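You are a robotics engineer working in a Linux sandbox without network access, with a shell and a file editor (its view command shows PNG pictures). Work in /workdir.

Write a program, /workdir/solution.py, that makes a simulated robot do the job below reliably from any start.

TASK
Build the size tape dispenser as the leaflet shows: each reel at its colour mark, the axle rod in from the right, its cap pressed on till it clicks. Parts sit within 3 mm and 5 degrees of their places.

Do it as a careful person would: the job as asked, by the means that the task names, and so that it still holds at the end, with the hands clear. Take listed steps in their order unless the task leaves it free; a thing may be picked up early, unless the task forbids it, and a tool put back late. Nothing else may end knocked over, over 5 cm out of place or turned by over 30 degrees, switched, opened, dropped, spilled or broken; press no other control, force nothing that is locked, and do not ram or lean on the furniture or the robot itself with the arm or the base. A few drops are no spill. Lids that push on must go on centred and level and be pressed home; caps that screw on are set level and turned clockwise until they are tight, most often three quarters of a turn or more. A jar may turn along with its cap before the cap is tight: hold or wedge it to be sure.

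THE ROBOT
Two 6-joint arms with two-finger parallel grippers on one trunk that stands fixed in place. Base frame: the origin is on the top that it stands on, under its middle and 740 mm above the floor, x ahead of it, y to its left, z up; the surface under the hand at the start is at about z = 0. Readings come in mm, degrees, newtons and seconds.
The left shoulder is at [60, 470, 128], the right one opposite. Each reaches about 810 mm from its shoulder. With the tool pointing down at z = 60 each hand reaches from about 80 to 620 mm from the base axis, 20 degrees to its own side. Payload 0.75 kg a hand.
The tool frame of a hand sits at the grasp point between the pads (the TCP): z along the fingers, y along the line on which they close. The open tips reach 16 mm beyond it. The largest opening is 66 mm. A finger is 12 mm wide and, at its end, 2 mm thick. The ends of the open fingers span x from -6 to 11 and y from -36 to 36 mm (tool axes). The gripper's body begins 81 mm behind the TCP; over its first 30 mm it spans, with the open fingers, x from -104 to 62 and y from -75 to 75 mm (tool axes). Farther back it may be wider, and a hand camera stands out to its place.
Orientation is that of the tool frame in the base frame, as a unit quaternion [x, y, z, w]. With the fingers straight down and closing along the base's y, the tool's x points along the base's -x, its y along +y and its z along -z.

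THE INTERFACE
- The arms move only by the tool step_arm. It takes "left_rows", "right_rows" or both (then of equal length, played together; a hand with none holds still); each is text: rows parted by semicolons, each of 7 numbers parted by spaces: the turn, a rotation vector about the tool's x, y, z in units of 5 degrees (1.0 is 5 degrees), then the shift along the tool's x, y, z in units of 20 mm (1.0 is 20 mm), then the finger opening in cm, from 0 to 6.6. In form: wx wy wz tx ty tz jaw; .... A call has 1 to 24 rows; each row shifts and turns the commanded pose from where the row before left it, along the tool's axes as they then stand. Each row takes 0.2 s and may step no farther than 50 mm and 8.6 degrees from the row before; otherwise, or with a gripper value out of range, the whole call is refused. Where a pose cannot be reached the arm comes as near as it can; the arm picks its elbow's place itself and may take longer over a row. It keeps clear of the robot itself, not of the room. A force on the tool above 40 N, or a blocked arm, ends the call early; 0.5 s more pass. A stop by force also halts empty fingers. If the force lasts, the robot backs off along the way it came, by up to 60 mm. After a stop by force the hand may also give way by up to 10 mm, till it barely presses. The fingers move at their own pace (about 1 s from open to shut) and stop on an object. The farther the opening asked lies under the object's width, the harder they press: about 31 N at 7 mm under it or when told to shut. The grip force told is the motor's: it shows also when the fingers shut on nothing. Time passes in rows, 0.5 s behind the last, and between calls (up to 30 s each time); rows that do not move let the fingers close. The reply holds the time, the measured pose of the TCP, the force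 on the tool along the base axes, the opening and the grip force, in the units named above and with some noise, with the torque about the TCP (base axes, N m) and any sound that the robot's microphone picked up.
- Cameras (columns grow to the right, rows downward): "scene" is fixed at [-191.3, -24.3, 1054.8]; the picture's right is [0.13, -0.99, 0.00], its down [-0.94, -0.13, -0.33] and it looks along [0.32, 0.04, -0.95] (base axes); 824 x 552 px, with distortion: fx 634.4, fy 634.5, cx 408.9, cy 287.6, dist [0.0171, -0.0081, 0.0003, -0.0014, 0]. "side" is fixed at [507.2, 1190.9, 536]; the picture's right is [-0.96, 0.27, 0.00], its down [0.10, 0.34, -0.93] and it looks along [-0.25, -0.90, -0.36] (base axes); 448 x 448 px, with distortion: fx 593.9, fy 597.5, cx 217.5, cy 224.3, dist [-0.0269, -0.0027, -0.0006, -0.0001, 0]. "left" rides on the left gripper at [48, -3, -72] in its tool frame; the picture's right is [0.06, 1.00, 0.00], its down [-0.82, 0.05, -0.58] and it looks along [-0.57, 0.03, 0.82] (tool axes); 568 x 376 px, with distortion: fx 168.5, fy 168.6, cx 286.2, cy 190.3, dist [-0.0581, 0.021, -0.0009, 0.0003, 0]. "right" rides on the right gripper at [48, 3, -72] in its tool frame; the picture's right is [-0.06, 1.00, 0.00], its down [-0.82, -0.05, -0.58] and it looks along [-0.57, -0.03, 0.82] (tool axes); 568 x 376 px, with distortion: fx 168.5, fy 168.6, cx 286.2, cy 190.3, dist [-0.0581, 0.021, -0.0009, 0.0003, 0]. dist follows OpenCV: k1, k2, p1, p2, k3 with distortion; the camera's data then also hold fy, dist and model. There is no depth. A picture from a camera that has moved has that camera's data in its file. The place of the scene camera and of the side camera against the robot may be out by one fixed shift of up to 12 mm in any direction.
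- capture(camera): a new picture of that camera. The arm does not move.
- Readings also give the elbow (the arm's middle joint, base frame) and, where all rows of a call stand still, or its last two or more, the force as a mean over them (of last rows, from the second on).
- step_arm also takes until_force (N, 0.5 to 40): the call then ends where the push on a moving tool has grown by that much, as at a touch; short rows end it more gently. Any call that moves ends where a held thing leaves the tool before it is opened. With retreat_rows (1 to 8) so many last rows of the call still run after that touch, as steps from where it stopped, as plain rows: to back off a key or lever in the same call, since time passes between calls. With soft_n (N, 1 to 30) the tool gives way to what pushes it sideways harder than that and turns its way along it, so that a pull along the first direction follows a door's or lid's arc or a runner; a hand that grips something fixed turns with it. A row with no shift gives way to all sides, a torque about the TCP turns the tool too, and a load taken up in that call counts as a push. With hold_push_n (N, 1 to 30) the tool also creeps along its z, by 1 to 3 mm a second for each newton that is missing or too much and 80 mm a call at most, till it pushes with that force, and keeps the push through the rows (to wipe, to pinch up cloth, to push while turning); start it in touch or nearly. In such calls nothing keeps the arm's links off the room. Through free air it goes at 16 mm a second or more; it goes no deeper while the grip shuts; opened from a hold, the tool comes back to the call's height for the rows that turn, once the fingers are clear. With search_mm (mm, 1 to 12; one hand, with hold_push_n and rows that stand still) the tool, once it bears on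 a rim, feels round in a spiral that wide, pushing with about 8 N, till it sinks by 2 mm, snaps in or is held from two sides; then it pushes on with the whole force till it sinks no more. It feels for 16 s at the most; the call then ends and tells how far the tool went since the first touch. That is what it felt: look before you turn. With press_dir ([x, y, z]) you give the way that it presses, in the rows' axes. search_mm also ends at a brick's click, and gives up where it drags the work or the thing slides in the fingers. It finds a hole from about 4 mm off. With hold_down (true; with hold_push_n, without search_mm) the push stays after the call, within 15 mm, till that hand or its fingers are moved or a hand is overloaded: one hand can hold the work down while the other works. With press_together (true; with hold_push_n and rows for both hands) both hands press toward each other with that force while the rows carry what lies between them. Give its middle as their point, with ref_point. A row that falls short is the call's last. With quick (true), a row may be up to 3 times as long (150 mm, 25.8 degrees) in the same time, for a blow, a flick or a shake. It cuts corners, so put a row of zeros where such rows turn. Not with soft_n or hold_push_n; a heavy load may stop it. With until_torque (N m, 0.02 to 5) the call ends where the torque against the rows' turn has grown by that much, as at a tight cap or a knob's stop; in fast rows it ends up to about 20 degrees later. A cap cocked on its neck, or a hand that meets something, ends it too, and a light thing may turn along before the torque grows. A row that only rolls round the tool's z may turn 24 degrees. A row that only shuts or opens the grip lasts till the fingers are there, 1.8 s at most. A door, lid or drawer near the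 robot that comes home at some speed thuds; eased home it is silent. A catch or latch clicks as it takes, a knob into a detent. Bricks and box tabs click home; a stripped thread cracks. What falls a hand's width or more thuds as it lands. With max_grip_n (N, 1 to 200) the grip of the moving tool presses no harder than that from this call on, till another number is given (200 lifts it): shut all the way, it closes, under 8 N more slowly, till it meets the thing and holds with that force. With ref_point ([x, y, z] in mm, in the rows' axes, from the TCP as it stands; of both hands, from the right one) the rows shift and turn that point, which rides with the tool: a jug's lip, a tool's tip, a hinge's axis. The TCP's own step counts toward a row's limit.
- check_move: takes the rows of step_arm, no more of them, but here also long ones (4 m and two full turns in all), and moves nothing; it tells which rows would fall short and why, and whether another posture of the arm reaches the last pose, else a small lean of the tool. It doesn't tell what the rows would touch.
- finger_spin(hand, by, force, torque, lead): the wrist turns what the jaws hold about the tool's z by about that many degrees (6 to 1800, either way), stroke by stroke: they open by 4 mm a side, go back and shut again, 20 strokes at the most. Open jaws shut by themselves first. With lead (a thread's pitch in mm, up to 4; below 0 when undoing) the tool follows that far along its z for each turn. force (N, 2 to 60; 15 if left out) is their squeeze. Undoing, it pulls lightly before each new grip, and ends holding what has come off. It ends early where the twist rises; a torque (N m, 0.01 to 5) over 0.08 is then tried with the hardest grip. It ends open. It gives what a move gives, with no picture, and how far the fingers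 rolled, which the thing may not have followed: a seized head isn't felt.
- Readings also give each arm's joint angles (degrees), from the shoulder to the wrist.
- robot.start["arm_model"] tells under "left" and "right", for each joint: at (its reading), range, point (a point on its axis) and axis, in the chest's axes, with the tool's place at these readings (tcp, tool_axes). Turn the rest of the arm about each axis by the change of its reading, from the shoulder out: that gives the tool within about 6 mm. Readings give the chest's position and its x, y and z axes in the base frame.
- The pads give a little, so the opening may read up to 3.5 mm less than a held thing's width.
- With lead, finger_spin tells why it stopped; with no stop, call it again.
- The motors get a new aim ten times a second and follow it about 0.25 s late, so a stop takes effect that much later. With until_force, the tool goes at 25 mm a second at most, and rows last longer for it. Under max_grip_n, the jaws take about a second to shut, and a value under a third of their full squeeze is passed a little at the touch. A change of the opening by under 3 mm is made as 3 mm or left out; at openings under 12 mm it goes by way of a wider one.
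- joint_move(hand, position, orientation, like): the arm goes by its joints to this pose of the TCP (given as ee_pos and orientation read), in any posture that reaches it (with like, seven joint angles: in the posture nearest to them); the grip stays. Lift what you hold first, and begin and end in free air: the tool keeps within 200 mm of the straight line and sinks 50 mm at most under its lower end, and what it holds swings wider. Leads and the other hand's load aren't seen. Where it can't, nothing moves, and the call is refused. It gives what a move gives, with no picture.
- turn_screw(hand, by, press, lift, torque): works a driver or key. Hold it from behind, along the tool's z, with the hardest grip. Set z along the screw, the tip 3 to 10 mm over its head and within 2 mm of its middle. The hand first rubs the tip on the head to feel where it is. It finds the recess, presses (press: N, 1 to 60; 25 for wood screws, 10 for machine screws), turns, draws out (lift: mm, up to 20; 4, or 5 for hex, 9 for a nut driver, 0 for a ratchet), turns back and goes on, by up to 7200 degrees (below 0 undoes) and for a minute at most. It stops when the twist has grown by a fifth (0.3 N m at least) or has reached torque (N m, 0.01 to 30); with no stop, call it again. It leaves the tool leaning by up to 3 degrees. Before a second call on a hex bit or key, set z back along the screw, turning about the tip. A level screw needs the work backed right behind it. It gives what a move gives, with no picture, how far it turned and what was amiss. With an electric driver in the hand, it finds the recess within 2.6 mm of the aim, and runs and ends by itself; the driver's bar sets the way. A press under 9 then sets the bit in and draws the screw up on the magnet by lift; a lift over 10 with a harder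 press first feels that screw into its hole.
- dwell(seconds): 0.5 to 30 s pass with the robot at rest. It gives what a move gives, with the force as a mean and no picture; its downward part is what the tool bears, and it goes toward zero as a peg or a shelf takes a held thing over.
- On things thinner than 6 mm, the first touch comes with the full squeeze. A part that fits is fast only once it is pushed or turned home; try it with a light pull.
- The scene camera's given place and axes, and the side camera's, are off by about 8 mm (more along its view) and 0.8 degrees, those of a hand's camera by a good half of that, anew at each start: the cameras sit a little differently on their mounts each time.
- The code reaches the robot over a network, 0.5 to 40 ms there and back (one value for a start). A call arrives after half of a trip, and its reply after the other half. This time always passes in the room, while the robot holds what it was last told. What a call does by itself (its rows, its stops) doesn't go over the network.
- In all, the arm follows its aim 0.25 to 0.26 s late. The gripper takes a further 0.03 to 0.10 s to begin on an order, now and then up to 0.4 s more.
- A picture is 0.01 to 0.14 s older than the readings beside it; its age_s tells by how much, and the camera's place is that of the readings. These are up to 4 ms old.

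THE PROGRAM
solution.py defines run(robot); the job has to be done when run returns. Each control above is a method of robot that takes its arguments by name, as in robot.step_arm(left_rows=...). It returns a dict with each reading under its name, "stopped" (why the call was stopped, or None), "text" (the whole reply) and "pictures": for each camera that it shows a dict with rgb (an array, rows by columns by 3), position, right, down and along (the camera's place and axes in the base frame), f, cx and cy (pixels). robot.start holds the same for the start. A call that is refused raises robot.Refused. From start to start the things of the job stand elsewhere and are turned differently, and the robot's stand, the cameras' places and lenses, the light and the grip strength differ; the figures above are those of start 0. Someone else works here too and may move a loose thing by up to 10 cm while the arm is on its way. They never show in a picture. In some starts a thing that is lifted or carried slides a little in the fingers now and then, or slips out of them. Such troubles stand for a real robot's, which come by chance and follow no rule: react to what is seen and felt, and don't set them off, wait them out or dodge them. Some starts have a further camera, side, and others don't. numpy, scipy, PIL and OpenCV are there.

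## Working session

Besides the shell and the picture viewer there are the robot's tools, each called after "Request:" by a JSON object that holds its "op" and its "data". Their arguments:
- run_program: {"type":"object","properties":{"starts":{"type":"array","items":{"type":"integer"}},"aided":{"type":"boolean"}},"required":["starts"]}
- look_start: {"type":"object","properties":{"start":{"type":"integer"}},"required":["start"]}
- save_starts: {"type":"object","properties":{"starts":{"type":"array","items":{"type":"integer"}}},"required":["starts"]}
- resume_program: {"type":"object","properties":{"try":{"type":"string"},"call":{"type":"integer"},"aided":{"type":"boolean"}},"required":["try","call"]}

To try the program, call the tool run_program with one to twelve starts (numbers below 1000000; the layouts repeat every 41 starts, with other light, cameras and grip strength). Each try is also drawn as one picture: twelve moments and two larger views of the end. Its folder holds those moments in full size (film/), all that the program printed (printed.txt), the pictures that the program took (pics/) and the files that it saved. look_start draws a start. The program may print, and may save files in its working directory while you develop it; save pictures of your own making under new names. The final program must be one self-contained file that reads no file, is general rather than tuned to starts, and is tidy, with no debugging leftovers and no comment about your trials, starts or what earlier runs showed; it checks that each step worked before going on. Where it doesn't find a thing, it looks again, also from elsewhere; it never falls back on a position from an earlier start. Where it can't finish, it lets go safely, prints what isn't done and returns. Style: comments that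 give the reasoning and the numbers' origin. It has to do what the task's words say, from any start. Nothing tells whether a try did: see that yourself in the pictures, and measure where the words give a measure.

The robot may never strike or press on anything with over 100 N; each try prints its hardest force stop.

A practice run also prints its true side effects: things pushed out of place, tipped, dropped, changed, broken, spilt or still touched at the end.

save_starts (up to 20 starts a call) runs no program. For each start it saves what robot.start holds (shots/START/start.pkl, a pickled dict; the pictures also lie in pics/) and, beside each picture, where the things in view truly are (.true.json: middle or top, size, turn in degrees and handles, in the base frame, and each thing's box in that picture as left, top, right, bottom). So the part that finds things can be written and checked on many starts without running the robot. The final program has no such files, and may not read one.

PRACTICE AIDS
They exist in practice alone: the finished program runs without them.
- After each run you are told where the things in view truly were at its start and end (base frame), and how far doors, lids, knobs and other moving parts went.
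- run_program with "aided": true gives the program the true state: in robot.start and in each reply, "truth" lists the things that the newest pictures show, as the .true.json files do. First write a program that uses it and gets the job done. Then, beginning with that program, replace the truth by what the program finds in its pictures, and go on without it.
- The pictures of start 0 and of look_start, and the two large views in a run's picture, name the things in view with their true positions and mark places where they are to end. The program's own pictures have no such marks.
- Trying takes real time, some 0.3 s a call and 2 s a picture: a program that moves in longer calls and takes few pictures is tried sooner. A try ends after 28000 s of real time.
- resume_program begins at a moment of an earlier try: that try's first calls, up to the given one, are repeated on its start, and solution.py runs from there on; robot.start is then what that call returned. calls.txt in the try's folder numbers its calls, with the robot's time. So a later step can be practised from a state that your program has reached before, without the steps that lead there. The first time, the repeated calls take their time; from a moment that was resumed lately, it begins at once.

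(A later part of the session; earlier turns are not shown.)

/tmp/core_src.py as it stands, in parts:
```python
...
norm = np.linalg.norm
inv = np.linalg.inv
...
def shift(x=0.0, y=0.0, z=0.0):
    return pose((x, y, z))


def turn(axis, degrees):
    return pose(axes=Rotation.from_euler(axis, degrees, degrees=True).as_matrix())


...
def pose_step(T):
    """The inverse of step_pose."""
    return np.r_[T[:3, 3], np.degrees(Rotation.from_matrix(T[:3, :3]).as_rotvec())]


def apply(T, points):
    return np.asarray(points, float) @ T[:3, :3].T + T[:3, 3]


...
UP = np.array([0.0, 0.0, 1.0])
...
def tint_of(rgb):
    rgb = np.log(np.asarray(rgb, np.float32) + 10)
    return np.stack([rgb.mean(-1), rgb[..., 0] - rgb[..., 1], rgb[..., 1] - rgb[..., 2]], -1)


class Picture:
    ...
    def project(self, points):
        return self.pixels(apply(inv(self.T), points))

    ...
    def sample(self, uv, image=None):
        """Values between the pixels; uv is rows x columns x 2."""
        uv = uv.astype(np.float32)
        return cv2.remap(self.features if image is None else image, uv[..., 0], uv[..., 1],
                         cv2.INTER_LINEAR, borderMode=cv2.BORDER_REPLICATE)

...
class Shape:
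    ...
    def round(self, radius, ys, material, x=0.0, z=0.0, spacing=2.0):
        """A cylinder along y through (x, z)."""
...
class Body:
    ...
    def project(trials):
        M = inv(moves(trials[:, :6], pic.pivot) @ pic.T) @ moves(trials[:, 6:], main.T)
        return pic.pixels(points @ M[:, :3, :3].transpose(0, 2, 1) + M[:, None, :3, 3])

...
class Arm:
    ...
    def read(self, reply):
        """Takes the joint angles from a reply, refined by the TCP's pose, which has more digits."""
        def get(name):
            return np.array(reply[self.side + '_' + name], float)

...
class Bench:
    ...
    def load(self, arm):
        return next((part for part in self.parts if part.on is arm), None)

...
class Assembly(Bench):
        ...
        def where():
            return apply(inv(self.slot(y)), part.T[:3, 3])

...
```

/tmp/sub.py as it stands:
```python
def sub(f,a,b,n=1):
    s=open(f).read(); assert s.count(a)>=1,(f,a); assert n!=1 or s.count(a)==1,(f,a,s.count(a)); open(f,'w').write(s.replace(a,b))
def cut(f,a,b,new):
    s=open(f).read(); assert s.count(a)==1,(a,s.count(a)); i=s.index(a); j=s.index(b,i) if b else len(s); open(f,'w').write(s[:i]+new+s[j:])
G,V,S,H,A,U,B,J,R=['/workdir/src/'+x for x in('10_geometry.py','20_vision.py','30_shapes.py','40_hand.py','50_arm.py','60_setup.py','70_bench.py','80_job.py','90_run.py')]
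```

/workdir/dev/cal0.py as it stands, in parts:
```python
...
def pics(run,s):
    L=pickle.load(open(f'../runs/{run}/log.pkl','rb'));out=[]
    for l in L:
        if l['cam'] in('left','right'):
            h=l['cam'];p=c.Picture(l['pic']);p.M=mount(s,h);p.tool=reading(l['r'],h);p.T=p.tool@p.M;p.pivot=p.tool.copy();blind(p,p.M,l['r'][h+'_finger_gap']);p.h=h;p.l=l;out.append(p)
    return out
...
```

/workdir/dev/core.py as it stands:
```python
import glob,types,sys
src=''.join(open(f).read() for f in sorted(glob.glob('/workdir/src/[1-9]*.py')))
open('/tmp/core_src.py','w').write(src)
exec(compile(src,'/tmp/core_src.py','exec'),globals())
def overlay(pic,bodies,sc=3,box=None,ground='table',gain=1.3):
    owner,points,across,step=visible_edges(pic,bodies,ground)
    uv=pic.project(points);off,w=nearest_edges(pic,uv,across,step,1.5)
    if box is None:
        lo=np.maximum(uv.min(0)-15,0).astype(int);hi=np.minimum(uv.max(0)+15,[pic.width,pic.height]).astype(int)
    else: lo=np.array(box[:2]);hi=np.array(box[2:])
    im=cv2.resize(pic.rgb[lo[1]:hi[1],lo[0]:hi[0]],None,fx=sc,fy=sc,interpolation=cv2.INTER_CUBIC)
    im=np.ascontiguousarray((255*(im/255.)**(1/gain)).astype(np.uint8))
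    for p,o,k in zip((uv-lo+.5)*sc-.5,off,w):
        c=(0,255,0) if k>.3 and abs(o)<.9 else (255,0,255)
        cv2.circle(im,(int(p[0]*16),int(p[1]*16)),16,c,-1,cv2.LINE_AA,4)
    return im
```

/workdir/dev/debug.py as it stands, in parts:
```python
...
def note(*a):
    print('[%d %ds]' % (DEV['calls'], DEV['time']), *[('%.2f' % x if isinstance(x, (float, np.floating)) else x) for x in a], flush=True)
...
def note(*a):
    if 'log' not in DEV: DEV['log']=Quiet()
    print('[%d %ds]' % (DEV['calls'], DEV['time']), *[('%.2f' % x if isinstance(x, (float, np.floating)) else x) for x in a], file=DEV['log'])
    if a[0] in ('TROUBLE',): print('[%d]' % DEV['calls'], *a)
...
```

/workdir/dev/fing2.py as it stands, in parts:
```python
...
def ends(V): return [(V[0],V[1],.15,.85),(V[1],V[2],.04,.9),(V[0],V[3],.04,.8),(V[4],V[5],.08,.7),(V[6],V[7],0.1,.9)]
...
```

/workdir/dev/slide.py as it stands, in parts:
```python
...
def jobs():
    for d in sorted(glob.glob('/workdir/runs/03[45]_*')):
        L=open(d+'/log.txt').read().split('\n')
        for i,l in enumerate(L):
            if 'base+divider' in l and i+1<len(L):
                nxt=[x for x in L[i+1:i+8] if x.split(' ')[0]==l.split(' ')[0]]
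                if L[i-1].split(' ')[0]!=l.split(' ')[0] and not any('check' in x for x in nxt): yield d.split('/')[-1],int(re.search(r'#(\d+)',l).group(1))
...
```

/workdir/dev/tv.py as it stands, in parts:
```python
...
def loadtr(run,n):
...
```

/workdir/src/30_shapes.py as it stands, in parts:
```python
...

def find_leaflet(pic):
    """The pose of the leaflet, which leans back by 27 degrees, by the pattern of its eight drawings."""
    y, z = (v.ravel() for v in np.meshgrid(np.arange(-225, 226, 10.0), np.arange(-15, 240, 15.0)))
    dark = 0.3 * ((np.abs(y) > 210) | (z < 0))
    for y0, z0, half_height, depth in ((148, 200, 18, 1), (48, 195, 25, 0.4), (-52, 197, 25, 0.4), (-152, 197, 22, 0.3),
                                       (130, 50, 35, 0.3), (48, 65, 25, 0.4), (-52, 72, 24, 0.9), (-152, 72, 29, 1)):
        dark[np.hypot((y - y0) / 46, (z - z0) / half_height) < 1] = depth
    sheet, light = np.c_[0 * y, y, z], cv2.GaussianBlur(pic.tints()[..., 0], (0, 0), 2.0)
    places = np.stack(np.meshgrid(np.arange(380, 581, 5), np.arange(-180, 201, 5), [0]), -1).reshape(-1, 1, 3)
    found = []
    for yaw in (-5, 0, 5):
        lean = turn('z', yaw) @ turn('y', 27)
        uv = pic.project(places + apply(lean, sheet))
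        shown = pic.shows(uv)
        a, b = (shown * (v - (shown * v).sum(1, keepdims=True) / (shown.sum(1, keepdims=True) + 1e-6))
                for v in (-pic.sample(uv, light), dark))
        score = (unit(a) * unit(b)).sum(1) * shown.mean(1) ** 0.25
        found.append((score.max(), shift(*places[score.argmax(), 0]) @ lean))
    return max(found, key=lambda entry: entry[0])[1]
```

```bash
cd /workdir; sed -n 301,560p src/80*; cat src/90*
```

```text
        beside it the first hole. Gives how far the hole lies (x, z) from where it was thought."""
        pic = arm.picture()
        self.look_at(pic, part, BAR_IN_HAND)
        x, z = np.meshgrid(np.arange(-15, 15.1, 0.5), np.arange(-32, 32.1, 0.5))

        def find(T, tint, blur, pattern, reach):
            """Where in the plane y = 0 of T a tint best follows a pattern of weights at heights."""
            rgb = pic.sample(pic.project(apply(T, np.stack([x, 0 * x, z], -1))), pic.rgb.astype(np.float32))
            level = cv2.GaussianBlur(rgb @ np.float32(tint), (0, 0), 2 * blur) / np.median(rgb[..., 0])
            score = sum(weight * np.roll(level, -2 * height, 0) for height, weight in pattern)
            k = np.where((np.abs(x) <= reach[0]) & (np.abs(z) <= reach[1]), score, 0).argmax()
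            note('  sighted', x.flat[k], z.flat[k], score.flat[k])
            return np.array([x.flat[k], z.flat[k]]) * (score.flat[k] > 0.12)

        # The steel is greyer than the plywood behind it, up to the top of its tip.
        # Side by side, the tip and the hole each seem a millimetre farther from the other than they are.
        tip = find(part.T @ shift(-1, TIP, 1.5), (-0.6, 0, 1), 1, ((-5, 0.5), (-2, 0.5), (2, -0.5), (5, -0.5)), (3, 24))
        dx, dz = np.degrees(tip / (TIP - KNOB))
        part.put(part.T @ shift(y=KNOB) @ turn('x', dz) @ turn('z', -dx) @ shift(y=-KNOB), arm)
        # The hole is a dark spot at the bottom of its countersink.
        hole = self.base.T @ shift(AXLE_X + 1, 1.8 - FACE, AXLE_Z)
        return find(hole, (0.5, 0.5, 0), 2, ((-8, 0.5), (0, -1), (8, 0.5)), (5, 8))

    def swung(self, arm, part):
        """Whether the rod has swung in the fingers, as it does where its tip rides up a divider."""
        body = self.measure(arm.picture(), {part: (0.3, 2, 0.3, 3, 0, 0.3)}, far=True)[part]
        note('swung', body.match, pose_step(inv(part.T) @ body.T))
        return body.match > 0.5 and abs(pose_step(inv(part.T) @ body.T)[3]) > 4.5

    def start_rod(self, part):
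        """Threads the rod through three dividers: with less, its knob's weight would lever one of them up."""
        arm = self.right
        if part.on is not arm:
            places = [self.base.T @ shift(y=depth - FULL) @ part.place for depth in (-8, STARTED)]
            grasps = [(sum(self.strain(arm, P @ G) for P in places) + (12 - past) / 4, G) for past in (12, 8, 4)
                      for G in (side_grasp(2, 1, tilt, past) for tilt in (-18, -24, -12))]
            if part.on is None:
                self.fetch(arm, part, grasps)
            else:
                G = best_of((cost + self.effort(arm, [part.T @ G], 26, [part]), G) for cost, G in grasps)[1]
                self.grasp(arm, part, G, 28, IN_NOTCHES)
                self.draw(arm)

        def goal(depth, off):
            # An offset that finds the first hole makes up for a tilt of the hand, which counts less farther in.
            x, z = np.multiply(off, 1 - max(depth, 0) / TIP)
            return self.goal(part, x, depth - FULL, z - 1)

        def push(depth, off):
            """Whether the rod goes in that far. Where it is blocked, the base slides away instead;
            where it only rubs, the soft arm falls short and has to push harder."""
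            before = self.base.T
            arm.line(goal(depth, off), 6, touching=True)
            for force in (0, 2, 4, 6):
                if force:
                    arm.press(goal(depth, off), force * before[:3, 1], part.local[:3, 3])
                self.see(self.left, self.base)
                note('pushed', depth, force, self.depth_of_rod(), self.offset(part), 'base', pose_step(inv(before) @ self.base.T), arm.force)
                if (inv(before) @ self.base.T)[1, 3] > 3:
                    return False
                if self.depth_of_rod() > depth - 6.5:
                    return not self.swung(arm, part)
            return False

        self.use(arm)
        self.travel(arm, goal(-22, (-8, 0)))
        self.watch()
        # The countersink takes the tip from 3.5 mm off. Rather too low than too high: a divider
        # lifts a low rod into line, but a high rod lifts the divider.
        for nudge in ((0, 0), (0, 0), (0, -2), (0, 2), (2.5, 0), (-2.5, 0), (0, -5), (0, 5)):
            # Held 8 mm aside, the rod leaves the hole in view.
            arm.settle(goal(-14, (-8, 0)), 1.5, [apply(part.local, (0, TIP, 0))])
            off = self.sight_hole(arm, part) + nudge
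            arm.settle(goal(-6, off), 0.9, [apply(part.local, (0, TIP, 0))], self.base.T[:3, 1])
            if push(14, off) and push(30, off):
                break
            arm.line(goal(-14, off), 8)
        else:
            raise Trouble('the rod does not find the first hole')
        # The hand stops 20 mm before the divider, wherever along the rod it has come to hold it.
        last = min(STARTED, TIP - 20 - inv(part.local)[1, 3])
        for hole, depth in ((42, 56), (56, 76), (84, 98), (98, last)):
            for nudge in ((0, 0), (0, -2), (0, 2), (2, 0), (-2, 0)):
                if push(depth, np.add(off, nudge)):
                    break
                arm.line(goal(hole - 8, off), 6, touching=True)
            else:
                raise Trouble('the rod is blocked %d mm in' % hole)
        self.let_go(arm, part, 34, shift(y=self.depth_of_rod() - FULL) @ part.place)
        self.lift(arm, 38, 12)

    def behind_knob(self, depth):
        """The right hand with its shut fingertips on the middle of the knob, the rod being that far in."""
        return self.base.T @ shift(y=depth - FULL) @ self.rod.place @ side_grasp(KNOB_END, 1, -38, 0, FINGERTIPS[0])

    def seat_rod(self, part):
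        """Pushes the knob home with the shut fingertips, which leaves the rod free to find the last holes."""
        arm = self.right
        if part.on is self.base:
            self.use(arm)
        else:
            self.start_rod(part)
        # The shut fingers hide the knob, so they come down well behind where it can be.
        start = min(self.depth_of_rod(), STARTED) - 16
        arm.jaw = 0
        self.travel(arm, shift(z=14) @ self.behind_knob(start - 8))
        self.watch()
        self.see(arm, self.base)
        arm.settle(self.behind_knob(start), 1.2, [FINGERTIPS])
        for depth in (STARTED, 140, 160, FULL - 8, FULL + 1):
            arm.line(self.behind_knob(depth), 6, touching=True)
            self.see(self.left, self.base)
            short = apply(inv(self.base.T @ part.place) @ arm.T, FINGERTIPS)[1] - KNOB_END
            part.put(self.base.T @ shift(y=min(short, 0)) @ part.place, self.base)
            note('pushed', depth, self.depth_of_rod(), arm.force)
            if self.depth_of_rod() < depth - 7:
                arm.line(self.behind_knob(self.depth_of_rod() - 12), 8)
                raise Trouble('the rod is blocked %d mm in' % self.depth_of_rod())
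        arm.line(self.behind_knob(FULL - 12), 8)

    def press_together(self, force, goals, points):
        """Both hands go to their goals while a push toward each other, along the rod, builds up or fades."""
        rows = {}
        for arm, T, point in zip(self.arms, goals, points):
            aims = arm.pressing(T, -arm.sign * force * self.base.T[:3, 1], point, 4)
            rows[arm.side + '_rows'], arm.aim = arm.rows(aims), aims[-1]
        reply = self.robot.step_arm(**rows)
        for arm in self.arms:
            arm.read(reply)
            if reply['stopped']:
                arm.aim, arm.bent = arm.q.copy(), np.zeros(6)
        return not reply['stopped']

    def squeeze(self, left):
        """Presses the cap and the knob together, harder and harder, till the cap snaps on.

        It snaps only if it is centred on the pin within a millimetre or two, so what the
        hands drift off the rod's line under the load is made good at every step.
        """
        along, starts = self.base.T[:3, 1], (left, self.right.T)
        points, trims = (self.cap.local[:3, 3], FINGERTIPS), np.zeros((2, 3))
        # It takes about 12 N; with the joints' friction, more than 24 would set off the robot's stop.
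        for force in (4, 7, 10, 13, 16, 20, 24):
            moved = np.array([apply(arm.T, p) - apply(T, p) for arm, T, p in zip(self.arms, starts, points)])
            due = np.outer([(moved[0] - moved[1]) @ along, 0], along)
            trims += 0.5 * (due - moved)
            went_on = self.press_together(force, [shift(*d) @ T for d, T in zip(due + trims, starts)], points)
            note('squeeze', force, self.left.force, self.right.force, moved.ravel())
            # A hand that slips off, or that meets nothing, goes farther than the arms' own give allows.
            if not went_on or self.snapped() or norm(moved - due, axis=1).max() > 6 or norm(due) > 9 + force / 4:
                break
        self.press_together(0, [arm.T for arm in self.arms], points)

    def snapped(self):
        return any('snap' in sound or 'click' in sound for sound in self.left.heard + self.right.heard)

    def cap_gap(self):
        """How far the held cap is seen to be from its place, along the rod."""
        self.see(self.left, self.base, self.cap, (0.4, 2, 2, 3, 0, 1))
        note('cap', self.offset(self.cap), 'hold', pose_step(self.cap.local)[:3])
        return self.offset(self.cap)[1]

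    def press_cap(self, part):
        """The left hand presses the cap on while the right backs the knob."""
        self.use(self.left)
        self.travel(self.left, self.goal(part, y=24))
        self.right.jaw = 0
        self.travel(self.right, shift(z=12) @ self.behind_knob(FULL - 16))
        self.left.heard.clear()
        self.right.heard.clear()
        for x, z in ((0, 0), (0, 0), (0, 0), (0, 1.5), (0, -1.5), (1.5, 0), (-1.5, 0), (0, 0), (0, 3), (0, -3)):
            self.right.line(self.behind_knob(FULL - 10))
            self.see(self.right, self.base)
            self.right.settle(self.behind_knob(FULL - 6), 1.0, [FINGERTIPS])
            self.right.line(self.behind_knob(FULL), 3, touching=True)
            self.cap_gap()
            # The pin goes 12 mm into the cap, so a cap that gets nearer than that has it inside.
            self.left.settle(self.goal(part, x, 15.5, z), 0.7, [part.local[:3, 3]], self.base.T[:3, 1])
            self.left.line(self.goal(part, x, 6, z), 3, touching=True)
            y = self.cap_gap()
            if y < 9.5:
                self.squeeze(self.goal(part, x / 2, y, z / 2))
            if self.snapped():
                break
            self.left.line(self.goal(part, y=20), 5)
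        else:
            raise Trouble('the cap does not snap on')
        self.right.line(self.behind_knob(FULL - 15), 8)

    def seat_cap(self, part):
        arm = self.left
        if part.on is self.base:
            self.grasp(arm, part, side_grasp(0, 1, 90 + SLANT, 3), 42, (1, 3, 1, 2, 0, 2))
        else:
            self.fetch_slanted(arm, part)
            checkpoint(self, 'capheld')
            self.press_cap(part)
        # The dividers can lean, which leaves the capped rod some 5 mm of play; it belongs in the middle.
        for _ in range(3):
            if abs(self.cap_gap()) < 1:
                break
            self.slide(arm, part)
        self.let_go(arm, part, 44, part.place)
        arm.line(arm.T @ shift(z=-30), 10)

    # ----- rollers -----

    def seat_roller(self, part):
        """Lays a roller in a row of notches, gripping it over one of the two middle bays."""
        def grasps(arm):
            for y, side, tilt, past in product((21, -21), (1, -1), (0, -15, -30, -42, 15, 30), (9, 6, 3)):
                # A hand that leans over a divider keeps farther from it.
                G = side_grasp(y - side * tilt / 6, side, tilt, past)
                # The nearer collar should be in the picture, to show how far the roller has slid.
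                collar = apply(inv(G @ arm.mount), (0, -95 * side, 0))
                cost = self.effort(arm, [self.base.T @ shift(z=2) @ part.place @ G], BESIDE_REEL, [part])
                yield cost + (collar[1] < -collar[2]) + (tilt / 90) ** 2 + (9 - past) / 3, G

        if part.on not in self.arms:
            options = {arm: [(cost, turn('z', flip) @ G) for cost, G in grasps(arm) for flip in (0, 180)]
                       for arm in self.arms}
            lodged = part.on is self.base and norm(self.offset(part)[[0, 2]]) < 3
            # In the base, the fingers' room has been reckoned already.
            at = shift(z=16 * (part.on is self.base)) @ part.T
            cost, G, arm = best_of((*self.choose(arm, part, options[arm], at), arm) for arm in self.arms)
            if cost == np.inf:
                raise Trouble('there is no way to hold the roller')
            if part.on is None:
                self.fetch(arm, part, options[arm])
            else:
                # A roller in the base has just been checked, from where both its collars show.
                self.grasp(arm, part, G, *((BESIDE_REEL, (0,) * 6) if part.on is self.base else (28, LAID_IN)))
                if lodged:
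                    return self.centre(arm, part, BESIDE_REEL)
                self.draw(arm)
        arm = part.on
        # A roller is the same from both ends: it is counted the way that suits the hand's hold on it.
        holds = list(grasps(arm))
        part.local = min((part.local @ turn('z', flip) for flip in (0, 180)),
                         key=lambda local: min(norm(pose_step(local @ G)) + 10 * cost for cost, G in holds))
        note('roller hold', pose_step(inv(part.local) @ inv(DOWN)))
        self.use(arm)
        self.travel(arm, arm.within_reach(self.goal(part, z=28)))
        for x, y in ((0, 0), (0, 0), (1, 0), (-1, 0), (0, 3), (0, -3), (2, 0), (-2, 0)):
            ends = self.align(arm, part, lambda: self.base.T @ shift(z=22) @ part.place,
                              [(0, -FACE, 0), (0, FACE, 0)], BAR_IN_HAND)
            # The notches' mouths are 12 mm above the roller's place.
            arm.settle(self.goal(part, x, y, 16.5), 1.0, ends)
            arm.line(self.goal(part, x, y, 5), 3, touching=True)
            note('miss', self.offset(part))
            if self.press_down(arm, lambda z: self.goal(part, x, y, z), lambda: self.offset(part)[2], (0, 0, 8)):
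                break
            note('stuck', self.offset(part))
            arm.line(self.goal(part, z=22))
        else:
            raise Trouble('the roller does not enter the notches')
        note('down', self.offset(part))
        self.centre(arm, part, BESIDE_REEL)


# ---------------------------------------------------------------------------
# The whole job: each step is checked by sight, and tried again where it failed
# ---------------------------------------------------------------------------

# For each kind of part: how far off its check looks for it, and how far off it may be seen (mm and
# degrees). The limits leave the measurement's own error inside the 3 mm and 5 degrees that are asked
# for; where slots and holes hold a part, they only have to tell a seated part from one that is not.
CHECKS = dict(divider=(IN_SLOT, (2.5, 3.5, 2.8, 5.5, 2.5, 3)),
              reel=(ON_RIBS, (2.5, 1.8, 3, 4, 180, 4)),
              rod=((0.5, 3, 0.3, 0.2, 0, 0.2), (3, 6.5, 3, 3, 180, 3)),
              cap=((1, 3, 1, 2, 0, 2), (3, 2, 3, 6, 180, 6)),
              roller=(LAID_IN, (2, 2.2, 4, 3, 180, 3)))
MOST_TRIES = 6


class Job(Assembly):
    def steps(self):
        """The parts in the leaflet's order, each with its place and the step that puts it there."""
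        reels = [self.reels[colour] for colour in self.colours]
        # The reels rest on their ribs and the rod in its holes, a little under the holes' middle.
        yield from ((part, shift(AXLE_X, y, AXLE_Z), self.seat_divider) for part, y in zip(self.dividers, SLOTS))
        yield from ((part, shift(AXLE_X, y, AXLE_Z - 0.4), self.seat_reel) for part, y in zip(reels, BAYS))
        yield self.rod, shift(AXLE_X, -FACE - KNOB, AXLE_Z - 0.4), self.seat_rod
        yield self.cap, shift(AXLE_X, FACE + 11.7, AXLE_Z - 0.5), self.seat_cap
        yield from ((part, shift(x, 0, NOTCH_Z), self.seat_roller) for part, x in zip(self.rollers, NOTCHES))

    def inspect(self, part, kind):
        """Looks at a part in the base from above, and if it is not seen, from up to two other places."""
        x, y = part.place[:2, 3]
        # A divider and the two ends are seen from the side; a reel's faces show best edge on.
        sides = dict(divider=(y + 45, y - 45), reel=(y,), rod=(-FACE - 35,), cap=(FACE + 35,), roller=(0,))[kind]
        views = [(self.strain(arm, T) + norm((T - arm.T)[:3, 3]) / 100 + ((lean - 18) / 35) ** 2, arm, T)
                 for arm in self.arms for y in sides for lean in (0, 18, 36)
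                 for T in [self.base.T @ shift(x + 8, y, OVERHEAD + 20) @ turn('y', -lean) @ DOWN]]
        for cost, arm, T in sorted(views, key=lambda view: view[0])[:3]:
            if cost < np.inf:
                self.use(arm)
                arm.jaw = OPEN
                self.travel(arm, T)
                if self.see(arm, self.base, part, CHECKS[kind][0]):
                    return True
        return False

    def sits(self, part, spare=0.0):
        """Whether a part is seen in its place, with some millimetres to spare along the base."""
        kind = part.name.split()[-1]
        seen = self.inspect(part, kind)
        offset = self.offset(part)
        note('check', part.name, seen, offset)
        part.near = seen and norm(offset[:3]) < 7
        if not seen and part is self.rod:
            # Any other part is taken hold of next, which tells whether it is there.
            part.lose()
            raise Trouble('the rod is not in its holes')
        if not seen or (np.abs(offset) + [0, spare, 0, 0, 0, 0] > CHECKS[kind][1]).any():
            return False
        part.put(self.base.T @ shift(y=offset[1] * (kind != 'divider')) @ part.place, self.base)
        return True

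    def seat(self, part, step):
        """Does a step, and again while the part is only a little off: the arm scatters by a millimetre."""
        if part.on is self.base and self.sits(part):
            return
        for spare in (0.5, 0.5, 0.3, 0.0):
            step(part)
            if part is self.cap:
                # The rod can drag a reel along, and the rollers will shut the reels in.
                for reel in self.reels.values():
                    reel.seated = False
            if self.sits(part, spare):
                return
            if not part.near:
                break
        raise Trouble('the %s does not sit right' % part.name)

    def back_off(self, arm):
        """After a trouble: sees what the hand still holds, and frees it from what it touches."""
        arm.read(self.robot.dwell(seconds=1.5))
        load = self.load(arm)
        if load is not None and arm.gap < load.width / 2:
            note('DROPPED', load.name, load.T[:3, 3])
            load.lose()
            arm.grip(30)
        elif load is None and arm.jaw == 0 and arm.gap > 3:
            arm.grip(arm.gap + 14)
        elif load in (self.rod, self.cap):
            x, y, z = self.offset(load)[:3]
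            out = 25 - y if load is self.cap else -20 - FULL - y
            if np.hypot(x, z) < 15 and out * arm.sign > 0:
                arm.line(shift(*out * self.base.T[:3, 1]) @ arm.T, 6, touching=True)

    def build(self):
        tries, troubled = {}, True
        while True:
            part = None
            try:
                if troubled:
                    for arm in self.arms:
                        self.back_off(arm)
                    self.survey()
                    checkpoint(self, 'surveyed')
                    troubled = False
                steps = []
                for other, other.place, step in self.steps():
                    if not other.seated and tries.get(other, 0) < MOST_TRIES:
                        steps.append((other, step))
                if not steps:
                    return
                # What is in a hand comes first.
                part, step = min(steps, key=lambda entry: entry[0].on not in self.arms)
                for needed in (self.base, part, part.on):
                    if getattr(needed, 'lost', False):
                        raise Trouble('the %s is nowhere to be seen' % needed.name)
                self.seat(part, step)
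                part.seated = True
                checkpoint(self, part.name.split()[0])
            except (Trouble, self.robot.Refused) as trouble:
                note('TROUBLE', trouble)
                tries[part], troubled = tries.get(part, 0) + 1, True
                # A part that is all but in its place does not hold up the rest; any other would.
                nearly = part is not None and part.on is self.base and part.near
                if tries[part] >= MOST_TRIES and not nearly:
                    raise
                # Whatever went wrong may have upset what was done before.
                for other in self.parts:
                    other.seated = False

    def finish(self):
        """Lays down what the hands still hold, and takes them out of the way."""
        for arm in self.arms:
            try:
                self.back_off(arm)
                load = self.load(arm)
                if load is not None:
                    self.set_down(arm, load, (200, 230 * arm.sign))
                    self.lift(arm, 40)
                self.park(arm)
            except (Trouble, self.robot.Refused) as trouble:
                print('The %s hand could not be put away: %s.' % (arm.side, trouble))


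def run(robot):
    job = Job(robot)
    try:
        job.build()
    except (Trouble, robot.Refused) as trouble:
        print('Giving up: %s.' % trouble)
    job.finish()
    undone = [part.name for part in job.parts if part.width and not part.seated]
    print('Not seen in place: %s.' % ', '.join(undone) if undone else 'The dispenser is built.')
```

```bash
cd /workdir; cat dev/slide2.py; cat dev/debug.py; cat dev/drop.py; cat dev/run1.py; cat dev/resume.sh; cat dev/off.py; ls /tmp/*.pkl
```

```text
from slide import *
def load(a):
    run,n=a;pics,B,d=loadtr(run,n);pic=pics[0]
    held=[b for b in B if b.name=='DIVIDER' and b.sigma[2]==4]
    if not held: return
    h=held[0];base=B[0]
    e=min([e for e in d['truth'] if 'plywood' in e['name']],key=lambda e:norm(np.subtract(e['centre'][:2],h.T[:2,3])))
    T=shift(z=e['centre'][2]+2.5+base.T[2,3]-h.T[2,3])@h.T
    x,z=np.meshgrid(np.arange(-50,50.1,1),np.arange(-15,65.1,0.5))
    y=3*np.sign(apply(inv(T),pic.T[:3,3])[1])
    uv=pic.project(apply(T,np.stack([x,0*x+y,z],-1)))
    return run,n,pic.sample(uv,pic.rgb.astype(np.float32)),pic.shows(uv),h.T[2,3]-T[2,3]
if __name__=='__main__':
    R=[r for r in Pool(2).map(load,list(jobs())) if r]
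    pickle.dump(R,open('/tmp/slide2.pkl','wb'))
    ims=[np.clip(255*(r[2][::-1]/255)**0.7,0,255).astype(np.uint8) for r in R[::3][:48]]
    im=np.concatenate([np.concatenate(ims[i:i+12],1) for i in range(0,48,12)])
    cv2.imwrite('/workdir/v/a.png',im[...,::-1])


# ---- development only ----
import pickle, time, os
from PIL import Image
np.set_printoptions(precision=2, suppress=True, linewidth=220)
DEV = dict(n=0, calls=0, time=0, truth=None)
def note(*a):
    print('[%d %ds]' % (DEV['calls'], DEV['time']), *[('%.2f' % x if isinstance(x, (float, np.floating)) else x) for x in a], flush=True)
def trace(tag, pics, bodies, ground='table'):
    pics = pics if isinstance(pics, list) else [pics]
    DEV['n'] += 1
    os.makedirs('tr', exist_ok=True)
    names = {id(v): k for k, v in globals().items() if isinstance(v, Shape)}
    names.update({id(v): 'REELS["%s"]' % k for k, v in REELS.items()})
    def on(b): return None if b.on is None else ('p', pics.index(b.on)) if b.on in pics else ('b', bodies.index(b.on)) if b.on in bodies else None
    pickle.dump(dict(tag=tag, ground=ground, pics=[{k: v for k, v in p.__dict__.items() if k not in ('features', '_tints', 'blind', 'rgb')} | dict(blind=np.packbits(p.blind), png=cv2.imencode('.png', p.rgb)[1]) for p in pics],
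                     bodies=[dict(shape=names.get(id(b.shape)) or b.shape.__dict__, T=b.T, sigma=b.sigma, used=b.used, on=on(b), seen=b.seen, match=b.match) for b in bodies], truth=DEV['truth']), open('tr/%03d.pkl' % DEV['n'], 'wb'))
    note('  #%d' % DEV['n'], tag, ' '.join('%s%d/%d' % (names.get(id(b.shape), '?').replace('REELS["', '')[:3], b.seen, 100*b.match) for b in bodies if b.used and b.seen))
class Spy:
    def __init__(self, robot): self._r = robot; self.start = robot.start; self.Refused = robot.Refused
    def __getattr__(self, name):
        f = getattr(self._r, name)
        def call(**k):
            r = f(**k); DEV['calls'] += 1
            DEV['time'] = r.get('time', DEV['time'])
            if r.get('truth'): DEV['truth'] = r['truth']
            extra = {a: b for a, b in r.items() if not a.startswith(('left_', 'right_', 'chest', 'left joints', 'right joints')) and a not in ('text', 'time', 'truth', 'pictures', 'stops so far') and b}
            if extra: note('   reply', name, extra)
            return r
        return call
def checkpoint(job, tag):
    r = job.robot
    job.robot = None
    for a in job.arms: a.robot = None; a.reply = {k: v for k, v in a.reply.items() if k not in ('pictures', 'truth')}
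    names = {id(v): k for k, v in globals().items() if isinstance(v, Shape)}
    names.update({id(v): 'REELS["%s"]' % k for k, v in REELS.items()})
    import io
    class P(pickle.Pickler):
        def persistent_id(self, o):
            if isinstance(o, Shape) and id(o) in names: return names[id(o)]
            if isinstance(o, type) and o.__name__ in ('Job', 'Arm', 'Part', 'Shape'): return o.__name__
    f = io.BytesIO(); P(f, 2).dump(job)
    open('cp_%04d_%s.pkl' % (DEV['calls'], tag), 'wb').write(f.getvalue())
    job.robot = r
    for a in job.arms: a.robot = r
    note('checkpoint', tag)
def restore(robot, data):
    import io, base64
    class U(pickle.Unpickler):
        def persistent_load(self, name): return eval(name)
    job = U(io.BytesIO(base64.b64decode(data))).load()
    job.robot = robot
    for a in job.arms:
        a.robot = robot
        if not hasattr(a, 'heard'): a.heard = []
    for p in job.parts + job.fixtures:
        if not hasattr(p, 'tumbled'): p.tumbled = False
        if not hasattr(p, 'near'): p.near = False
    if 'patch' in globals(): patch(job)
    return job
import sys
class Quiet:
    """Notes go to a file, so the tool's reply stays short."""
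    def __init__(self): self.f=open('log.txt','w')
    def write(self,s): self.f.write(s); self.f.flush()
    def flush(self): pass
def note(*a):
    if 'log' not in DEV: DEV['log']=Quiet()
    print('[%d %ds]' % (DEV['calls'], DEV['time']), *[('%.2f' % x if isinstance(x, (float, np.floating)) else x) for x in a], file=DEV['log'])
    if a[0] in ('TROUBLE',): print('[%d]' % DEV['calls'], *a)
def truths():
    return '; '.join('%s %s y%d t%d'%(e['name'].split()[-1],np.array(e['centre']).astype(int),e.get('yaw',0),e.get('tilt',0)) for e in DEV['truth'] or [] if e['name'].split()[-1] not in ('shorts','t-shirt','leaflet'))

# ---- forced drops (development only) ----
class Dropper(Spy):
    def plan(self, job, kinds):
        self.job=job; self.rng=np.random.default_rng(int(np.asarray(self.start['pictures']['scene']['rgb']).sum())%1000003)
        self.todo={k:[int(self.rng.integers(n)),int(self.rng.integers(2,30))] for k,n in kinds.items()}
        self.held=None; self.rows=0
        note('plan',self.todo)
    def step_arm(self,**k):
        call=Spy.__getattr__(self,'step_arm')
        arm=next((a for a in self.job.arms if a.side+'_rows' in k),None); load=self.job.load(arm)
        if load is None or arm.jaw>0 or len([x for x in k if x.endswith('_rows')])>1:
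            if load is self.held or load is None and self.held is not None and self.held.on not in self.job.arms: self.held=None
            return call(**k)
        kind=load.name.split()[-1]
        if load is not self.held:
            self.held,self.rows=load,0
            if kind in self.todo: self.todo[kind][0]-=1
        rows=k[arm.side+'_rows'].split(';'); t=self.todo.get(kind)
        if t and t[0]<0 and self.rows+len(rows)>t[1]:
            n=max(t[1]-self.rows,1); del self.todo[kind]
            call(**{**k,arm.side+'_rows':';'.join(rows[:n])})
            call(**{arm.side+'_rows':'0 0 0 0 0 0 %.2f'%min(6.6,arm.gap/10+0.9)})
            r=dict(call(**{arm.side+'_rows':'0 0 0 0 0 0 0'})); r['stopped']='forced drop of '+load.name
            return r
        self.rows+=len(rows)
        return call(**k)
def run(robot):
    robot=Dropper(robot)
    job=restore(robot,STATE) if 'STATE' in globals() else Job(robot)
    robot.plan(job,KINDS)
    try:
        job.build()
    except (Trouble, robot.Refused) as trouble:
        print('Giving up: %s.' % trouble)
    robot.todo={}
    job.finish()
    undone = [part.name for part in job.parts if part.width and not part.seated]
    print('Not seen in place: %s.' % ', '.join(undone) if undone else 'The dispenser is built.', DEV['calls'], DEV['time'])
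    r=robot.capture(camera='scene'); r=robot.dwell(seconds=0.5)
    if r.get('truth'): pickle.dump(r['truth'],open('end.pkl','wb'))
KINDS=dict(reel=9,rod=1,cap=2,roller=2)
_Job=Job
def run(robot):
    robot=Spy(robot)
    job=restore(robot,STATE) if 'STATE' in globals() else Job(robot)
    try:
        job.build()
    except (Trouble, robot.Refused) as trouble:
        print('Giving up: %s.' % trouble)
    job.finish()
    undone = [part.name for part in job.parts if part.width and not part.seated]
    print('Not seen in place: %s.' % ', '.join(undone) if undone else 'The dispenser is built.', DEV['calls'], DEV['time'])
    r=robot.capture(camera='scene'); r=robot.dwell(seconds=0.5)
    if r.get('truth'): pickle.dump(r['truth'],open('end.pkl','wb'))
#!/bin/bash
# resume.sh extra.py checkpoint.pkl
cd /workdir; dev/build.sh $1; echo "STATE = '$(base64 -w0 $2)'" >> solution.py; echo "DEV['calls'] = $((10#$(basename $2 | cut -d_ -f2)))" >> solution.py
"""offline helpers: load a checkpoint"""
from core import *
import core,pickle,io,time
np.set_printoptions(precision=2, suppress=True, linewidth=220)
def note(*a): print(*a)
core.note=note; core.trace=lambda *a,**k:None
def loadcp(path):
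    class U(pickle.Unpickler):
        def persistent_load(self, name): return eval(name,core.__dict__)
    return U(open(path,'rb')).load()
def why(job,arm,T,gap,ignore=()):
    points = hand_points(gap); margins = np.where(points[:, 2] > -25, 2.5, 7.0); points=apply(T,points)
    r={'table':(points[:,2]-margins).min()}
    for p in job.parts+job.fixtures:
        if p not in ignore and p.on is not arm: r[p.name]=min(r.get(p.name,999),(p.shape.distance(apply(inv(p.T),points),30)-margins).min())
    return {k:round(float(v),1) for k,v in r.items() if v<16}
/tmp/cases.pkl
/tmp/slide.pkl
/tmp/slide2.pkl
```

```bash
cd /workdir/dev; cat > slide3.py <<'E'
from core import *
import pickle
R=pickle.load(open('/tmp/slide2.pkl','rb'))
X,Z=np.meshgrid(np.arange(-50,50.1,1),np.arange(-15,65.1,0.5))
def find(rgb,shows,e,dx=0,mode=0):
    z=Z-e; x=X-dx
    t=tint_of(rgb)
    face=np.median(t[(z>9)&(z<14)&(np.abs(x)>12)&(np.abs(x)<30)&shows],0)
    d=norm((t-face)/[W0,W1,W1],axis=2)
    like=np.exp(-0.5*d**2)
    best=[]
    for s in np.arange(-20,4.1,0.5):
        top=np.where(np.abs(np.abs(x)-37)<4.35,22.9,35)+s
        use=shows&(np.abs(x)>10)&(np.abs(x)<47)&(np.abs(np.abs(np.abs(x)-37)-4.35)>1.5)
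        below=use&(z<top-0.5)&(z>top-D); above=use&(z>top+0.5)&(z<top+D)
        if below.sum()<20 or above.sum()<20: best.append((-1,s)); continue
        best.append((like[below].mean()-like[above].mean(),s))
    return max(best)
for W0,W1,D in ((0.2,0.08,4),(0.3,0.08,4),(0.15,0.06,4),(0.15,0.06,3),(0.2,0.08,6),(0.2,0.15,4),(0.12,0.1,4)):
    errs=[];sc=[]
    for run,n,rgb,shows,old in R:
        for e in (0,6,13):
            s,k=find(rgb,shows,e)
            errs.append(k+e);sc.append(s)
    errs=np.array(errs);sc=np.array(sc)
    print(W0,W1,D,'med',np.median(errs),'>2:',(np.abs(errs-np.median(errs))>2).sum(),'of',len(errs),'score min/5%/med',sc.min().round(2),np.percentile(sc,5).round(2),np.median(sc).round(2), np.percentile(errs,[5,25,75,95]))
E
python slide3.py
```

```text
0.2 0.08 4 med -1.0 >2: 9 of 429 score min/5%/med 0.23 0.28 0.43 [-2.  -1.  -0.5  0. ]
0.3 0.08 4 med -1.0 >2: 10 of 429 score min/5%/med 0.27 0.32 0.51 [-2.  -1.  -0.5  0. ]
0.15 0.06 4 med -1.0 >2: 11 of 429 score min/5%/med 0.18 0.22 0.34 [-2.  -1.5 -0.5  0. ]
0.15 0.06 3 med -1.0 >2: 14 of 429 score min/5%/med 0.15 0.19 0.32 [-2.  -1.5 -0.5  0. ]
0.2 0.08 6 med -1.0 >2: 8 of 429 score min/5%/med 0.26 0.32 0.46 [-2.  -1.5 -0.5  0. ]
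0.2 0.15 4 med -0.5 >2: 13 of 429 score min/5%/med 0.22 0.28 0.47 [-1.5 -1.   0.   1. ]
0.12 0.1 4 med -0.5 >2: 9 of 429 score min/5%/med 0.16 0.2 0.33 [-2.  -1.  -0.5  0.5]
```

```bash
cd /workdir/dev; sed -i '/^for W0/,$d' slide3.py; cat >> slide3.py <<'E'
W0,W1,D=0.25,0.08,6
bad=[]
for i,(run,n,rgb,shows,old) in enumerate(R):
    r=[(lambda a:(round(float(a[0]),2),a[1]+e))(find(rgb,shows,e)) for e in (0,6,13)]
    if any(abs(k+1)>1.6 for s,k in r): print(run,n,round(old,1),r); bad.append(i)
ims=[np.clip(255*(R[i][2][::-1]/255)**0.7,0,255).astype(np.uint8) for i in bad]
for im in ims: im[60,::4]=(255,0,0)
cv2.imwrite('/workdir/v/a.png',cv2.resize(np.concatenate(ims,1),None,fx=2,fy=1.5)[...,::-1])
E
python slide3.py
```

```text
034_start61 46 1.6 [(0.51, np.float64(1.0)), (0.52, np.float64(1.0)), (0.54, np.float64(1.0))]
034_start62 67 -7.0 [(0.27, np.float64(2.0)), (0.29, np.float64(2.0)), (0.4, np.float64(1.5))]
035_start71 64 -0.1 [(0.41, np.float64(-2.5)), (0.41, np.float64(-3.0)), (0.41, np.float64(-2.5))]
035_start75 72 -4.3 [(0.28, np.float64(-5.0)), (0.28, np.float64(-5.5)), (0.29, np.float64(-5.0))]
```

View /workdir/v/a.png

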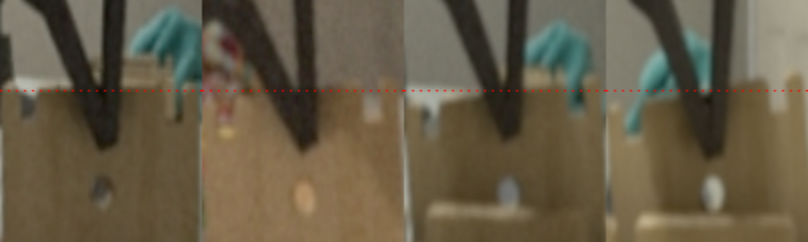

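```bash
cd /workdir/dev; cat slide.py | head -30; cat core.py | head -20; python - <<'E'
exec(open('/tmp/sub.py').read())
sub(S,'''def find_leaflet(pic):''','''def find_top_edge(pic, T):
    """The pose of a held divider, seen from its face, that may have slid down from T or swung in
    the fingers. What lies behind it is not known, so its top is sought as where its own colour ends."""
    face = 3 * np.sign(apply(inv(T), pic.T[:3, 3])[1])
    # The finger hides the middle; at 35 and 39 mm are the notches' floors.
    x = np.outer((12, 16, 20, 24, 28, 31, 35, 39, 44, 47), (-1, 1)).ravel()
    top = np.c_[x, 0 * x + face, np.where(np.abs(np.abs(x) - 37) < 4, 22.9, 35)]
    points = top + np.outer((-5.5, -4, -2.5, -1, 1, 2.5, 4, 5.5), UP)[:, None]
    # 10 mm over the hole there is plywood, however far it has slid.
    tints = tint_of(cv2.GaussianBlur(pic.rgb, (0, 0), 0.6))
    own = np.median(pic.sample(pic.project(apply(T, top[None, 2:12] * [1, 1, 0] + 10 * UP)), tints)[0], 0)
    alike = np.exp(-0.5 * (((tints - own) / [0.25, 0.08, 0.08]) ** 2).sum(2)).astype(np.float32)
    moves = list(product(range(-4, 5, 2), np.arange(-22, 4.1, 0.5), range(-14, 15, 2)))
    poses = [T @ shift(dx, 0, 29 + dz) @ turn('y', tilt) @ shift(z=-29) for dx, dz, tilt in moves]
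    uv = pic.project(np.array([apply(P, points.reshape(-1, 3)) for P in poses]))
    score = (pic.sample(uv, alike) * pic.shows(uv)) @ np.repeat((1, -1), 4 * len(x)) / (4 * len(x))
    k = (score - ((np.array(moves) / [30, 200, 90]) ** 2).sum(1)).argmax()
    note('top edge', moves[k], score[k])
    return poses[k] if score[k] > 0.15 else T


def find_leaflet(pic):''')
E
cat > slide4.py <<'E'
from slide import *
import core,time
L=[]
core.note=lambda *a:L.append(a)
def load(a):
    run,n=a;pics,B,d=loadtr(run,n);pic=pics[0]
    held=[b for b in B if b.name=='DIVIDER' and b.sigma[2]==4]
    if not held: return
    h=held[0];base=B[0]
    e=min([e for e in d['truth'] if 'plywood' in e['name']],key=lambda e:norm(np.subtract(e['centre'][:2],h.T[:2,3])))
    T=shift(z=e['centre'][2]+2.5+base.T[2,3]-h.T[2,3])@h.T
    out=[]
    for dz,dx,a in ((0,0,0),(12,1,3),(6,-2,-6)):
        t=time.time()
        P=find_top_edge(pic,T@shift(dx,0,29+dz)@turn('y',a)@shift(z=-29))
        out.append(np.r_[pose_step(inv(T)@P)[[0,2,4]],L[-1][2],time.time()-t])
    return run,n,np.array(out),h.T[2,3]-T[2,3],e.get('tilt')
if __name__=='__main__':
    R=[r for r in Pool(2).map(load,list(jobs())) if r]
    E=np.concatenate([r[2] for r in R]); np.set_printoptions(precision=2,suppress=True,linewidth=200)
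    print(np.percentile(E,[0,5,25,50,75,95,100],axis=0)); print('old',np.percentile([r[3] for r in R],[0,5,25,50,75,95,100]))
    for r in R:
        if (np.abs(r[2][:,:3]-[0,-0.7,0])>[3,2,3.1]).any(): print(r[0],r[1],r[2][:,:4].ravel(),round(r[3],1),r[4])
E
python slide4.py
```

```text
"""aside views: error of the fit against the truth, for several ways of fitting"""
from tv import *
import re,os,copy
from multiprocessing import Pool
np.set_printoptions(precision=1,suppress=True,linewidth=200)
def jobs():
    for d in sorted(glob.glob('/workdir/runs/03[45]_*')):
        L=open(d+'/log.txt').read().split('\n')
        for i,l in enumerate(L):
            if 'base+divider' in l and i+1<len(L):
                nxt=[x for x in L[i+1:i+8] if x.split(' ')[0]==l.split(' ')[0]]
                if L[i-1].split(' ')[0]!=l.split(' ')[0] and not any('check' in x for x in nxt): yield d.split('/')[-1],int(re.search(r'#(\d+)',l).group(1))
def one(a):
    run,n=a;pics,B,d=loadtr(run,n);pic=pics[0]
    held=[b for b in B if b.name=='DIVIDER' and b.sigma[2]==4]
    if not held: return
    h=held[0];base=B[0]
    tr=[e for e in d['truth'] if 'plywood' in e['name']]
    e=min(tr,key=lambda e:norm(np.subtract(e['centre'][:2],h.T[:2,3])))
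    zt=e['centre'][2]+2.5+base.T[2,3]
    T0=h.T.copy();res=[]
    for b in B:
        if b is not h: b.used=False;b.sigma=np.zeros(6)
    old=(h.T[2,3]-zt,h.match)
    for dz in np.arange(-12,12.1,3):
        h.T=shift(z=zt+dz-T0[2,3])@T0;h.sigma=np.array((3,0.9,2,0.4,3,0.4))
        fit([pic],B,(4,3,2,1.5));res.append((h.T[2,3]-zt,h.match,h.seen))
    return run,n,old,np.array(res)
if __name__=='__main__':
    R=[r for r in Pool(8).map(one,list(jobs())) if r]
import glob,types,sys
src=''.join(open(f).read() for f in sorted(glob.glob('/workdir/src/[1-9]*.py')))
open('/tmp/core_src.py','w').write(src)
exec(compile(src,'/tmp/core_src.py','exec'),globals())
def overlay(pic,bodies,sc=3,box=None,ground='table',gain=1.3):
    owner,points,across,step=visible_edges(pic,bodies,ground)
    uv=pic.project(points);off,w=nearest_edges(pic,uv,across,step,1.5)
    if box is None:
        lo=np.maximum(uv.min(0)-15,0).astype(int);hi=np.minimum(uv.max(0)+15,[pic.width,pic.height]).astype(int)
    else: lo=np.array(box[:2]);hi=np.array(box[2:])
    im=cv2.resize(pic.rgb[lo[1]:hi[1],lo[0]:hi[0]],None,fx=sc,fy=sc,interpolation=cv2.INTER_CUBIC)
    im=np.ascontiguousarray((255*(im/255.)**(1/gain)).astype(np.uint8))
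    for p,o,k in zip((uv-lo+.5)*sc-.5,off,w):
        c=(0,255,0) if k>.3 and abs(o)<.9 else (255,0,255)
        cv2.circle(im,(int(p[0]*16),int(p[1]*16)),16,c,-1,cv2.LINE_AA,4)
    return im
[[-5.53 -7.06 -8.    0.26  0.11]
 [-2.   -2.   -4.    0.37  0.11]
 [-0.29 -1.48 -1.    0.43  0.15]
 [ 0.   -1.   -0.    0.47  0.16]
 [ 0.8  -0.75  0.    0.53  0.17]
 [ 1.84 -0.32  2.    0.61  0.2 ]
 [ 3.03  1.5  11.    0.67  0.29]]
old [-7.05 -3.36 -0.61  0.42  1.58 11.64 16.21]
034_start59 63 [ 2.02 -1.43 -4.    0.41  2.82 -1.37 -5.    0.42  2.8  -1.18 -4.    0.43] -2.3 7
034_start61 49 [-5.04 -7.06 10.    0.49 -5.53 -6.44 11.    0.48 -4.68 -6.65  8.    0.44] 0.3 0
034_start62 67 [ 1.03 -0.34 -6.    0.45  0.85 -0.77 -5.    0.47  1.71 -0.31 -6.    0.44] -7.0 6
034_start64 70 [ 0.    1.5  -0.    0.26 -2.18 -0.87  1.    0.57 -2.28 -0.94  2.    0.41] 16.2 1
034_start66 55 [-5.04 -6.56 10.    0.44 -3.53 -6.55 11.    0.43 -2.64 -6.93  8.    0.42] 0.2 0
034_start67 60 [ 2.02 -0.93 -4.    0.44  1.84 -0.94 -3.    0.49  0.81 -1.39 -4.    0.48] 4.5 4
034_start67 63 [ 2.02 -1.43 -4.    0.46  1.84 -0.94 -3.    0.46  0.81 -1.39 -4.    0.45] 1.2 7
034_start67 74 [ 2.02 -0.93 -4.    0.41  2.85 -0.87 -5.    0.41  0.75 -0.89 -4.    0.41] -1.8 7
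034_start67 76 [ 3.03 -1.84 -6.    0.43  0.82 -1.27 -5.    0.44  1.87 -1.8  -6.    0.43] -3.4 7
035_start71 64 [ 3.03 -1.84 -6.    0.52  0.8  -1.77 -5.    0.55  1.87 -1.8  -6.    0.55] -0.1 7
035_start72 100 [ 1.01 -1.48 -2.    0.59  1.81 -1.44 -3.    0.59  2.85 -1.68 -4.    0.56] 12.0 8
035_start72 109 [ 2.02 -0.93 -4.    0.55  1.84 -0.94 -3.    0.55  0.75 -0.89 -4.    0.54] 11.1 7
035_start73 53 [-1.03 -5.34  6.    0.44 -1.48 -5.86  7.    0.43 -1.84 -5.07  6.    0.44] 0.5 1
035_start73 66 [ 1.03 -1.34 -6.    0.51  0.82 -1.27 -5.    0.54  1.82 -1.3  -6.    0.56] 0.2 7
035_start75 69 [ 2.02 -1.43 -4.    0.41  2.85 -0.87 -5.    0.44  2.8  -1.18 -4.    0.42] -1.0 7
035_start75 72 [ 2.04 -1.72 -8.    0.41  1.8  -1.66 -7.    0.4   2.82 -1.18 -8.    0.41] -4.3 7
035_start77 54 [-2.04 -6.22  8.    0.43 -2.51 -6.22  9.    0.42 -2.69 -6.44  8.    0.42] 0.9 0
```

```bash
cd /workdir/dev; cat > t.py <<'E'
import pickle,cv2,numpy as np
R=pickle.load(open('/tmp/slide2.pkl','rb'))
want=[('034_start61',49),('034_start66',55),('035_start73',53),('035_start77',54),('034_start64',70)]
ims=[np.clip(255*(r[2][::-1]/255)**0.7,0,255).astype(np.uint8) for r in R if r[:2] in want]
for im in ims: im[60,::4]=(255,0,0)
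cv2.imwrite('/workdir/v/a.png',cv2.resize(np.concatenate(ims,1),None,fx=2.4,fy=1.5)[...,::-1])
E
python t.py
```

```text
(no output)
```

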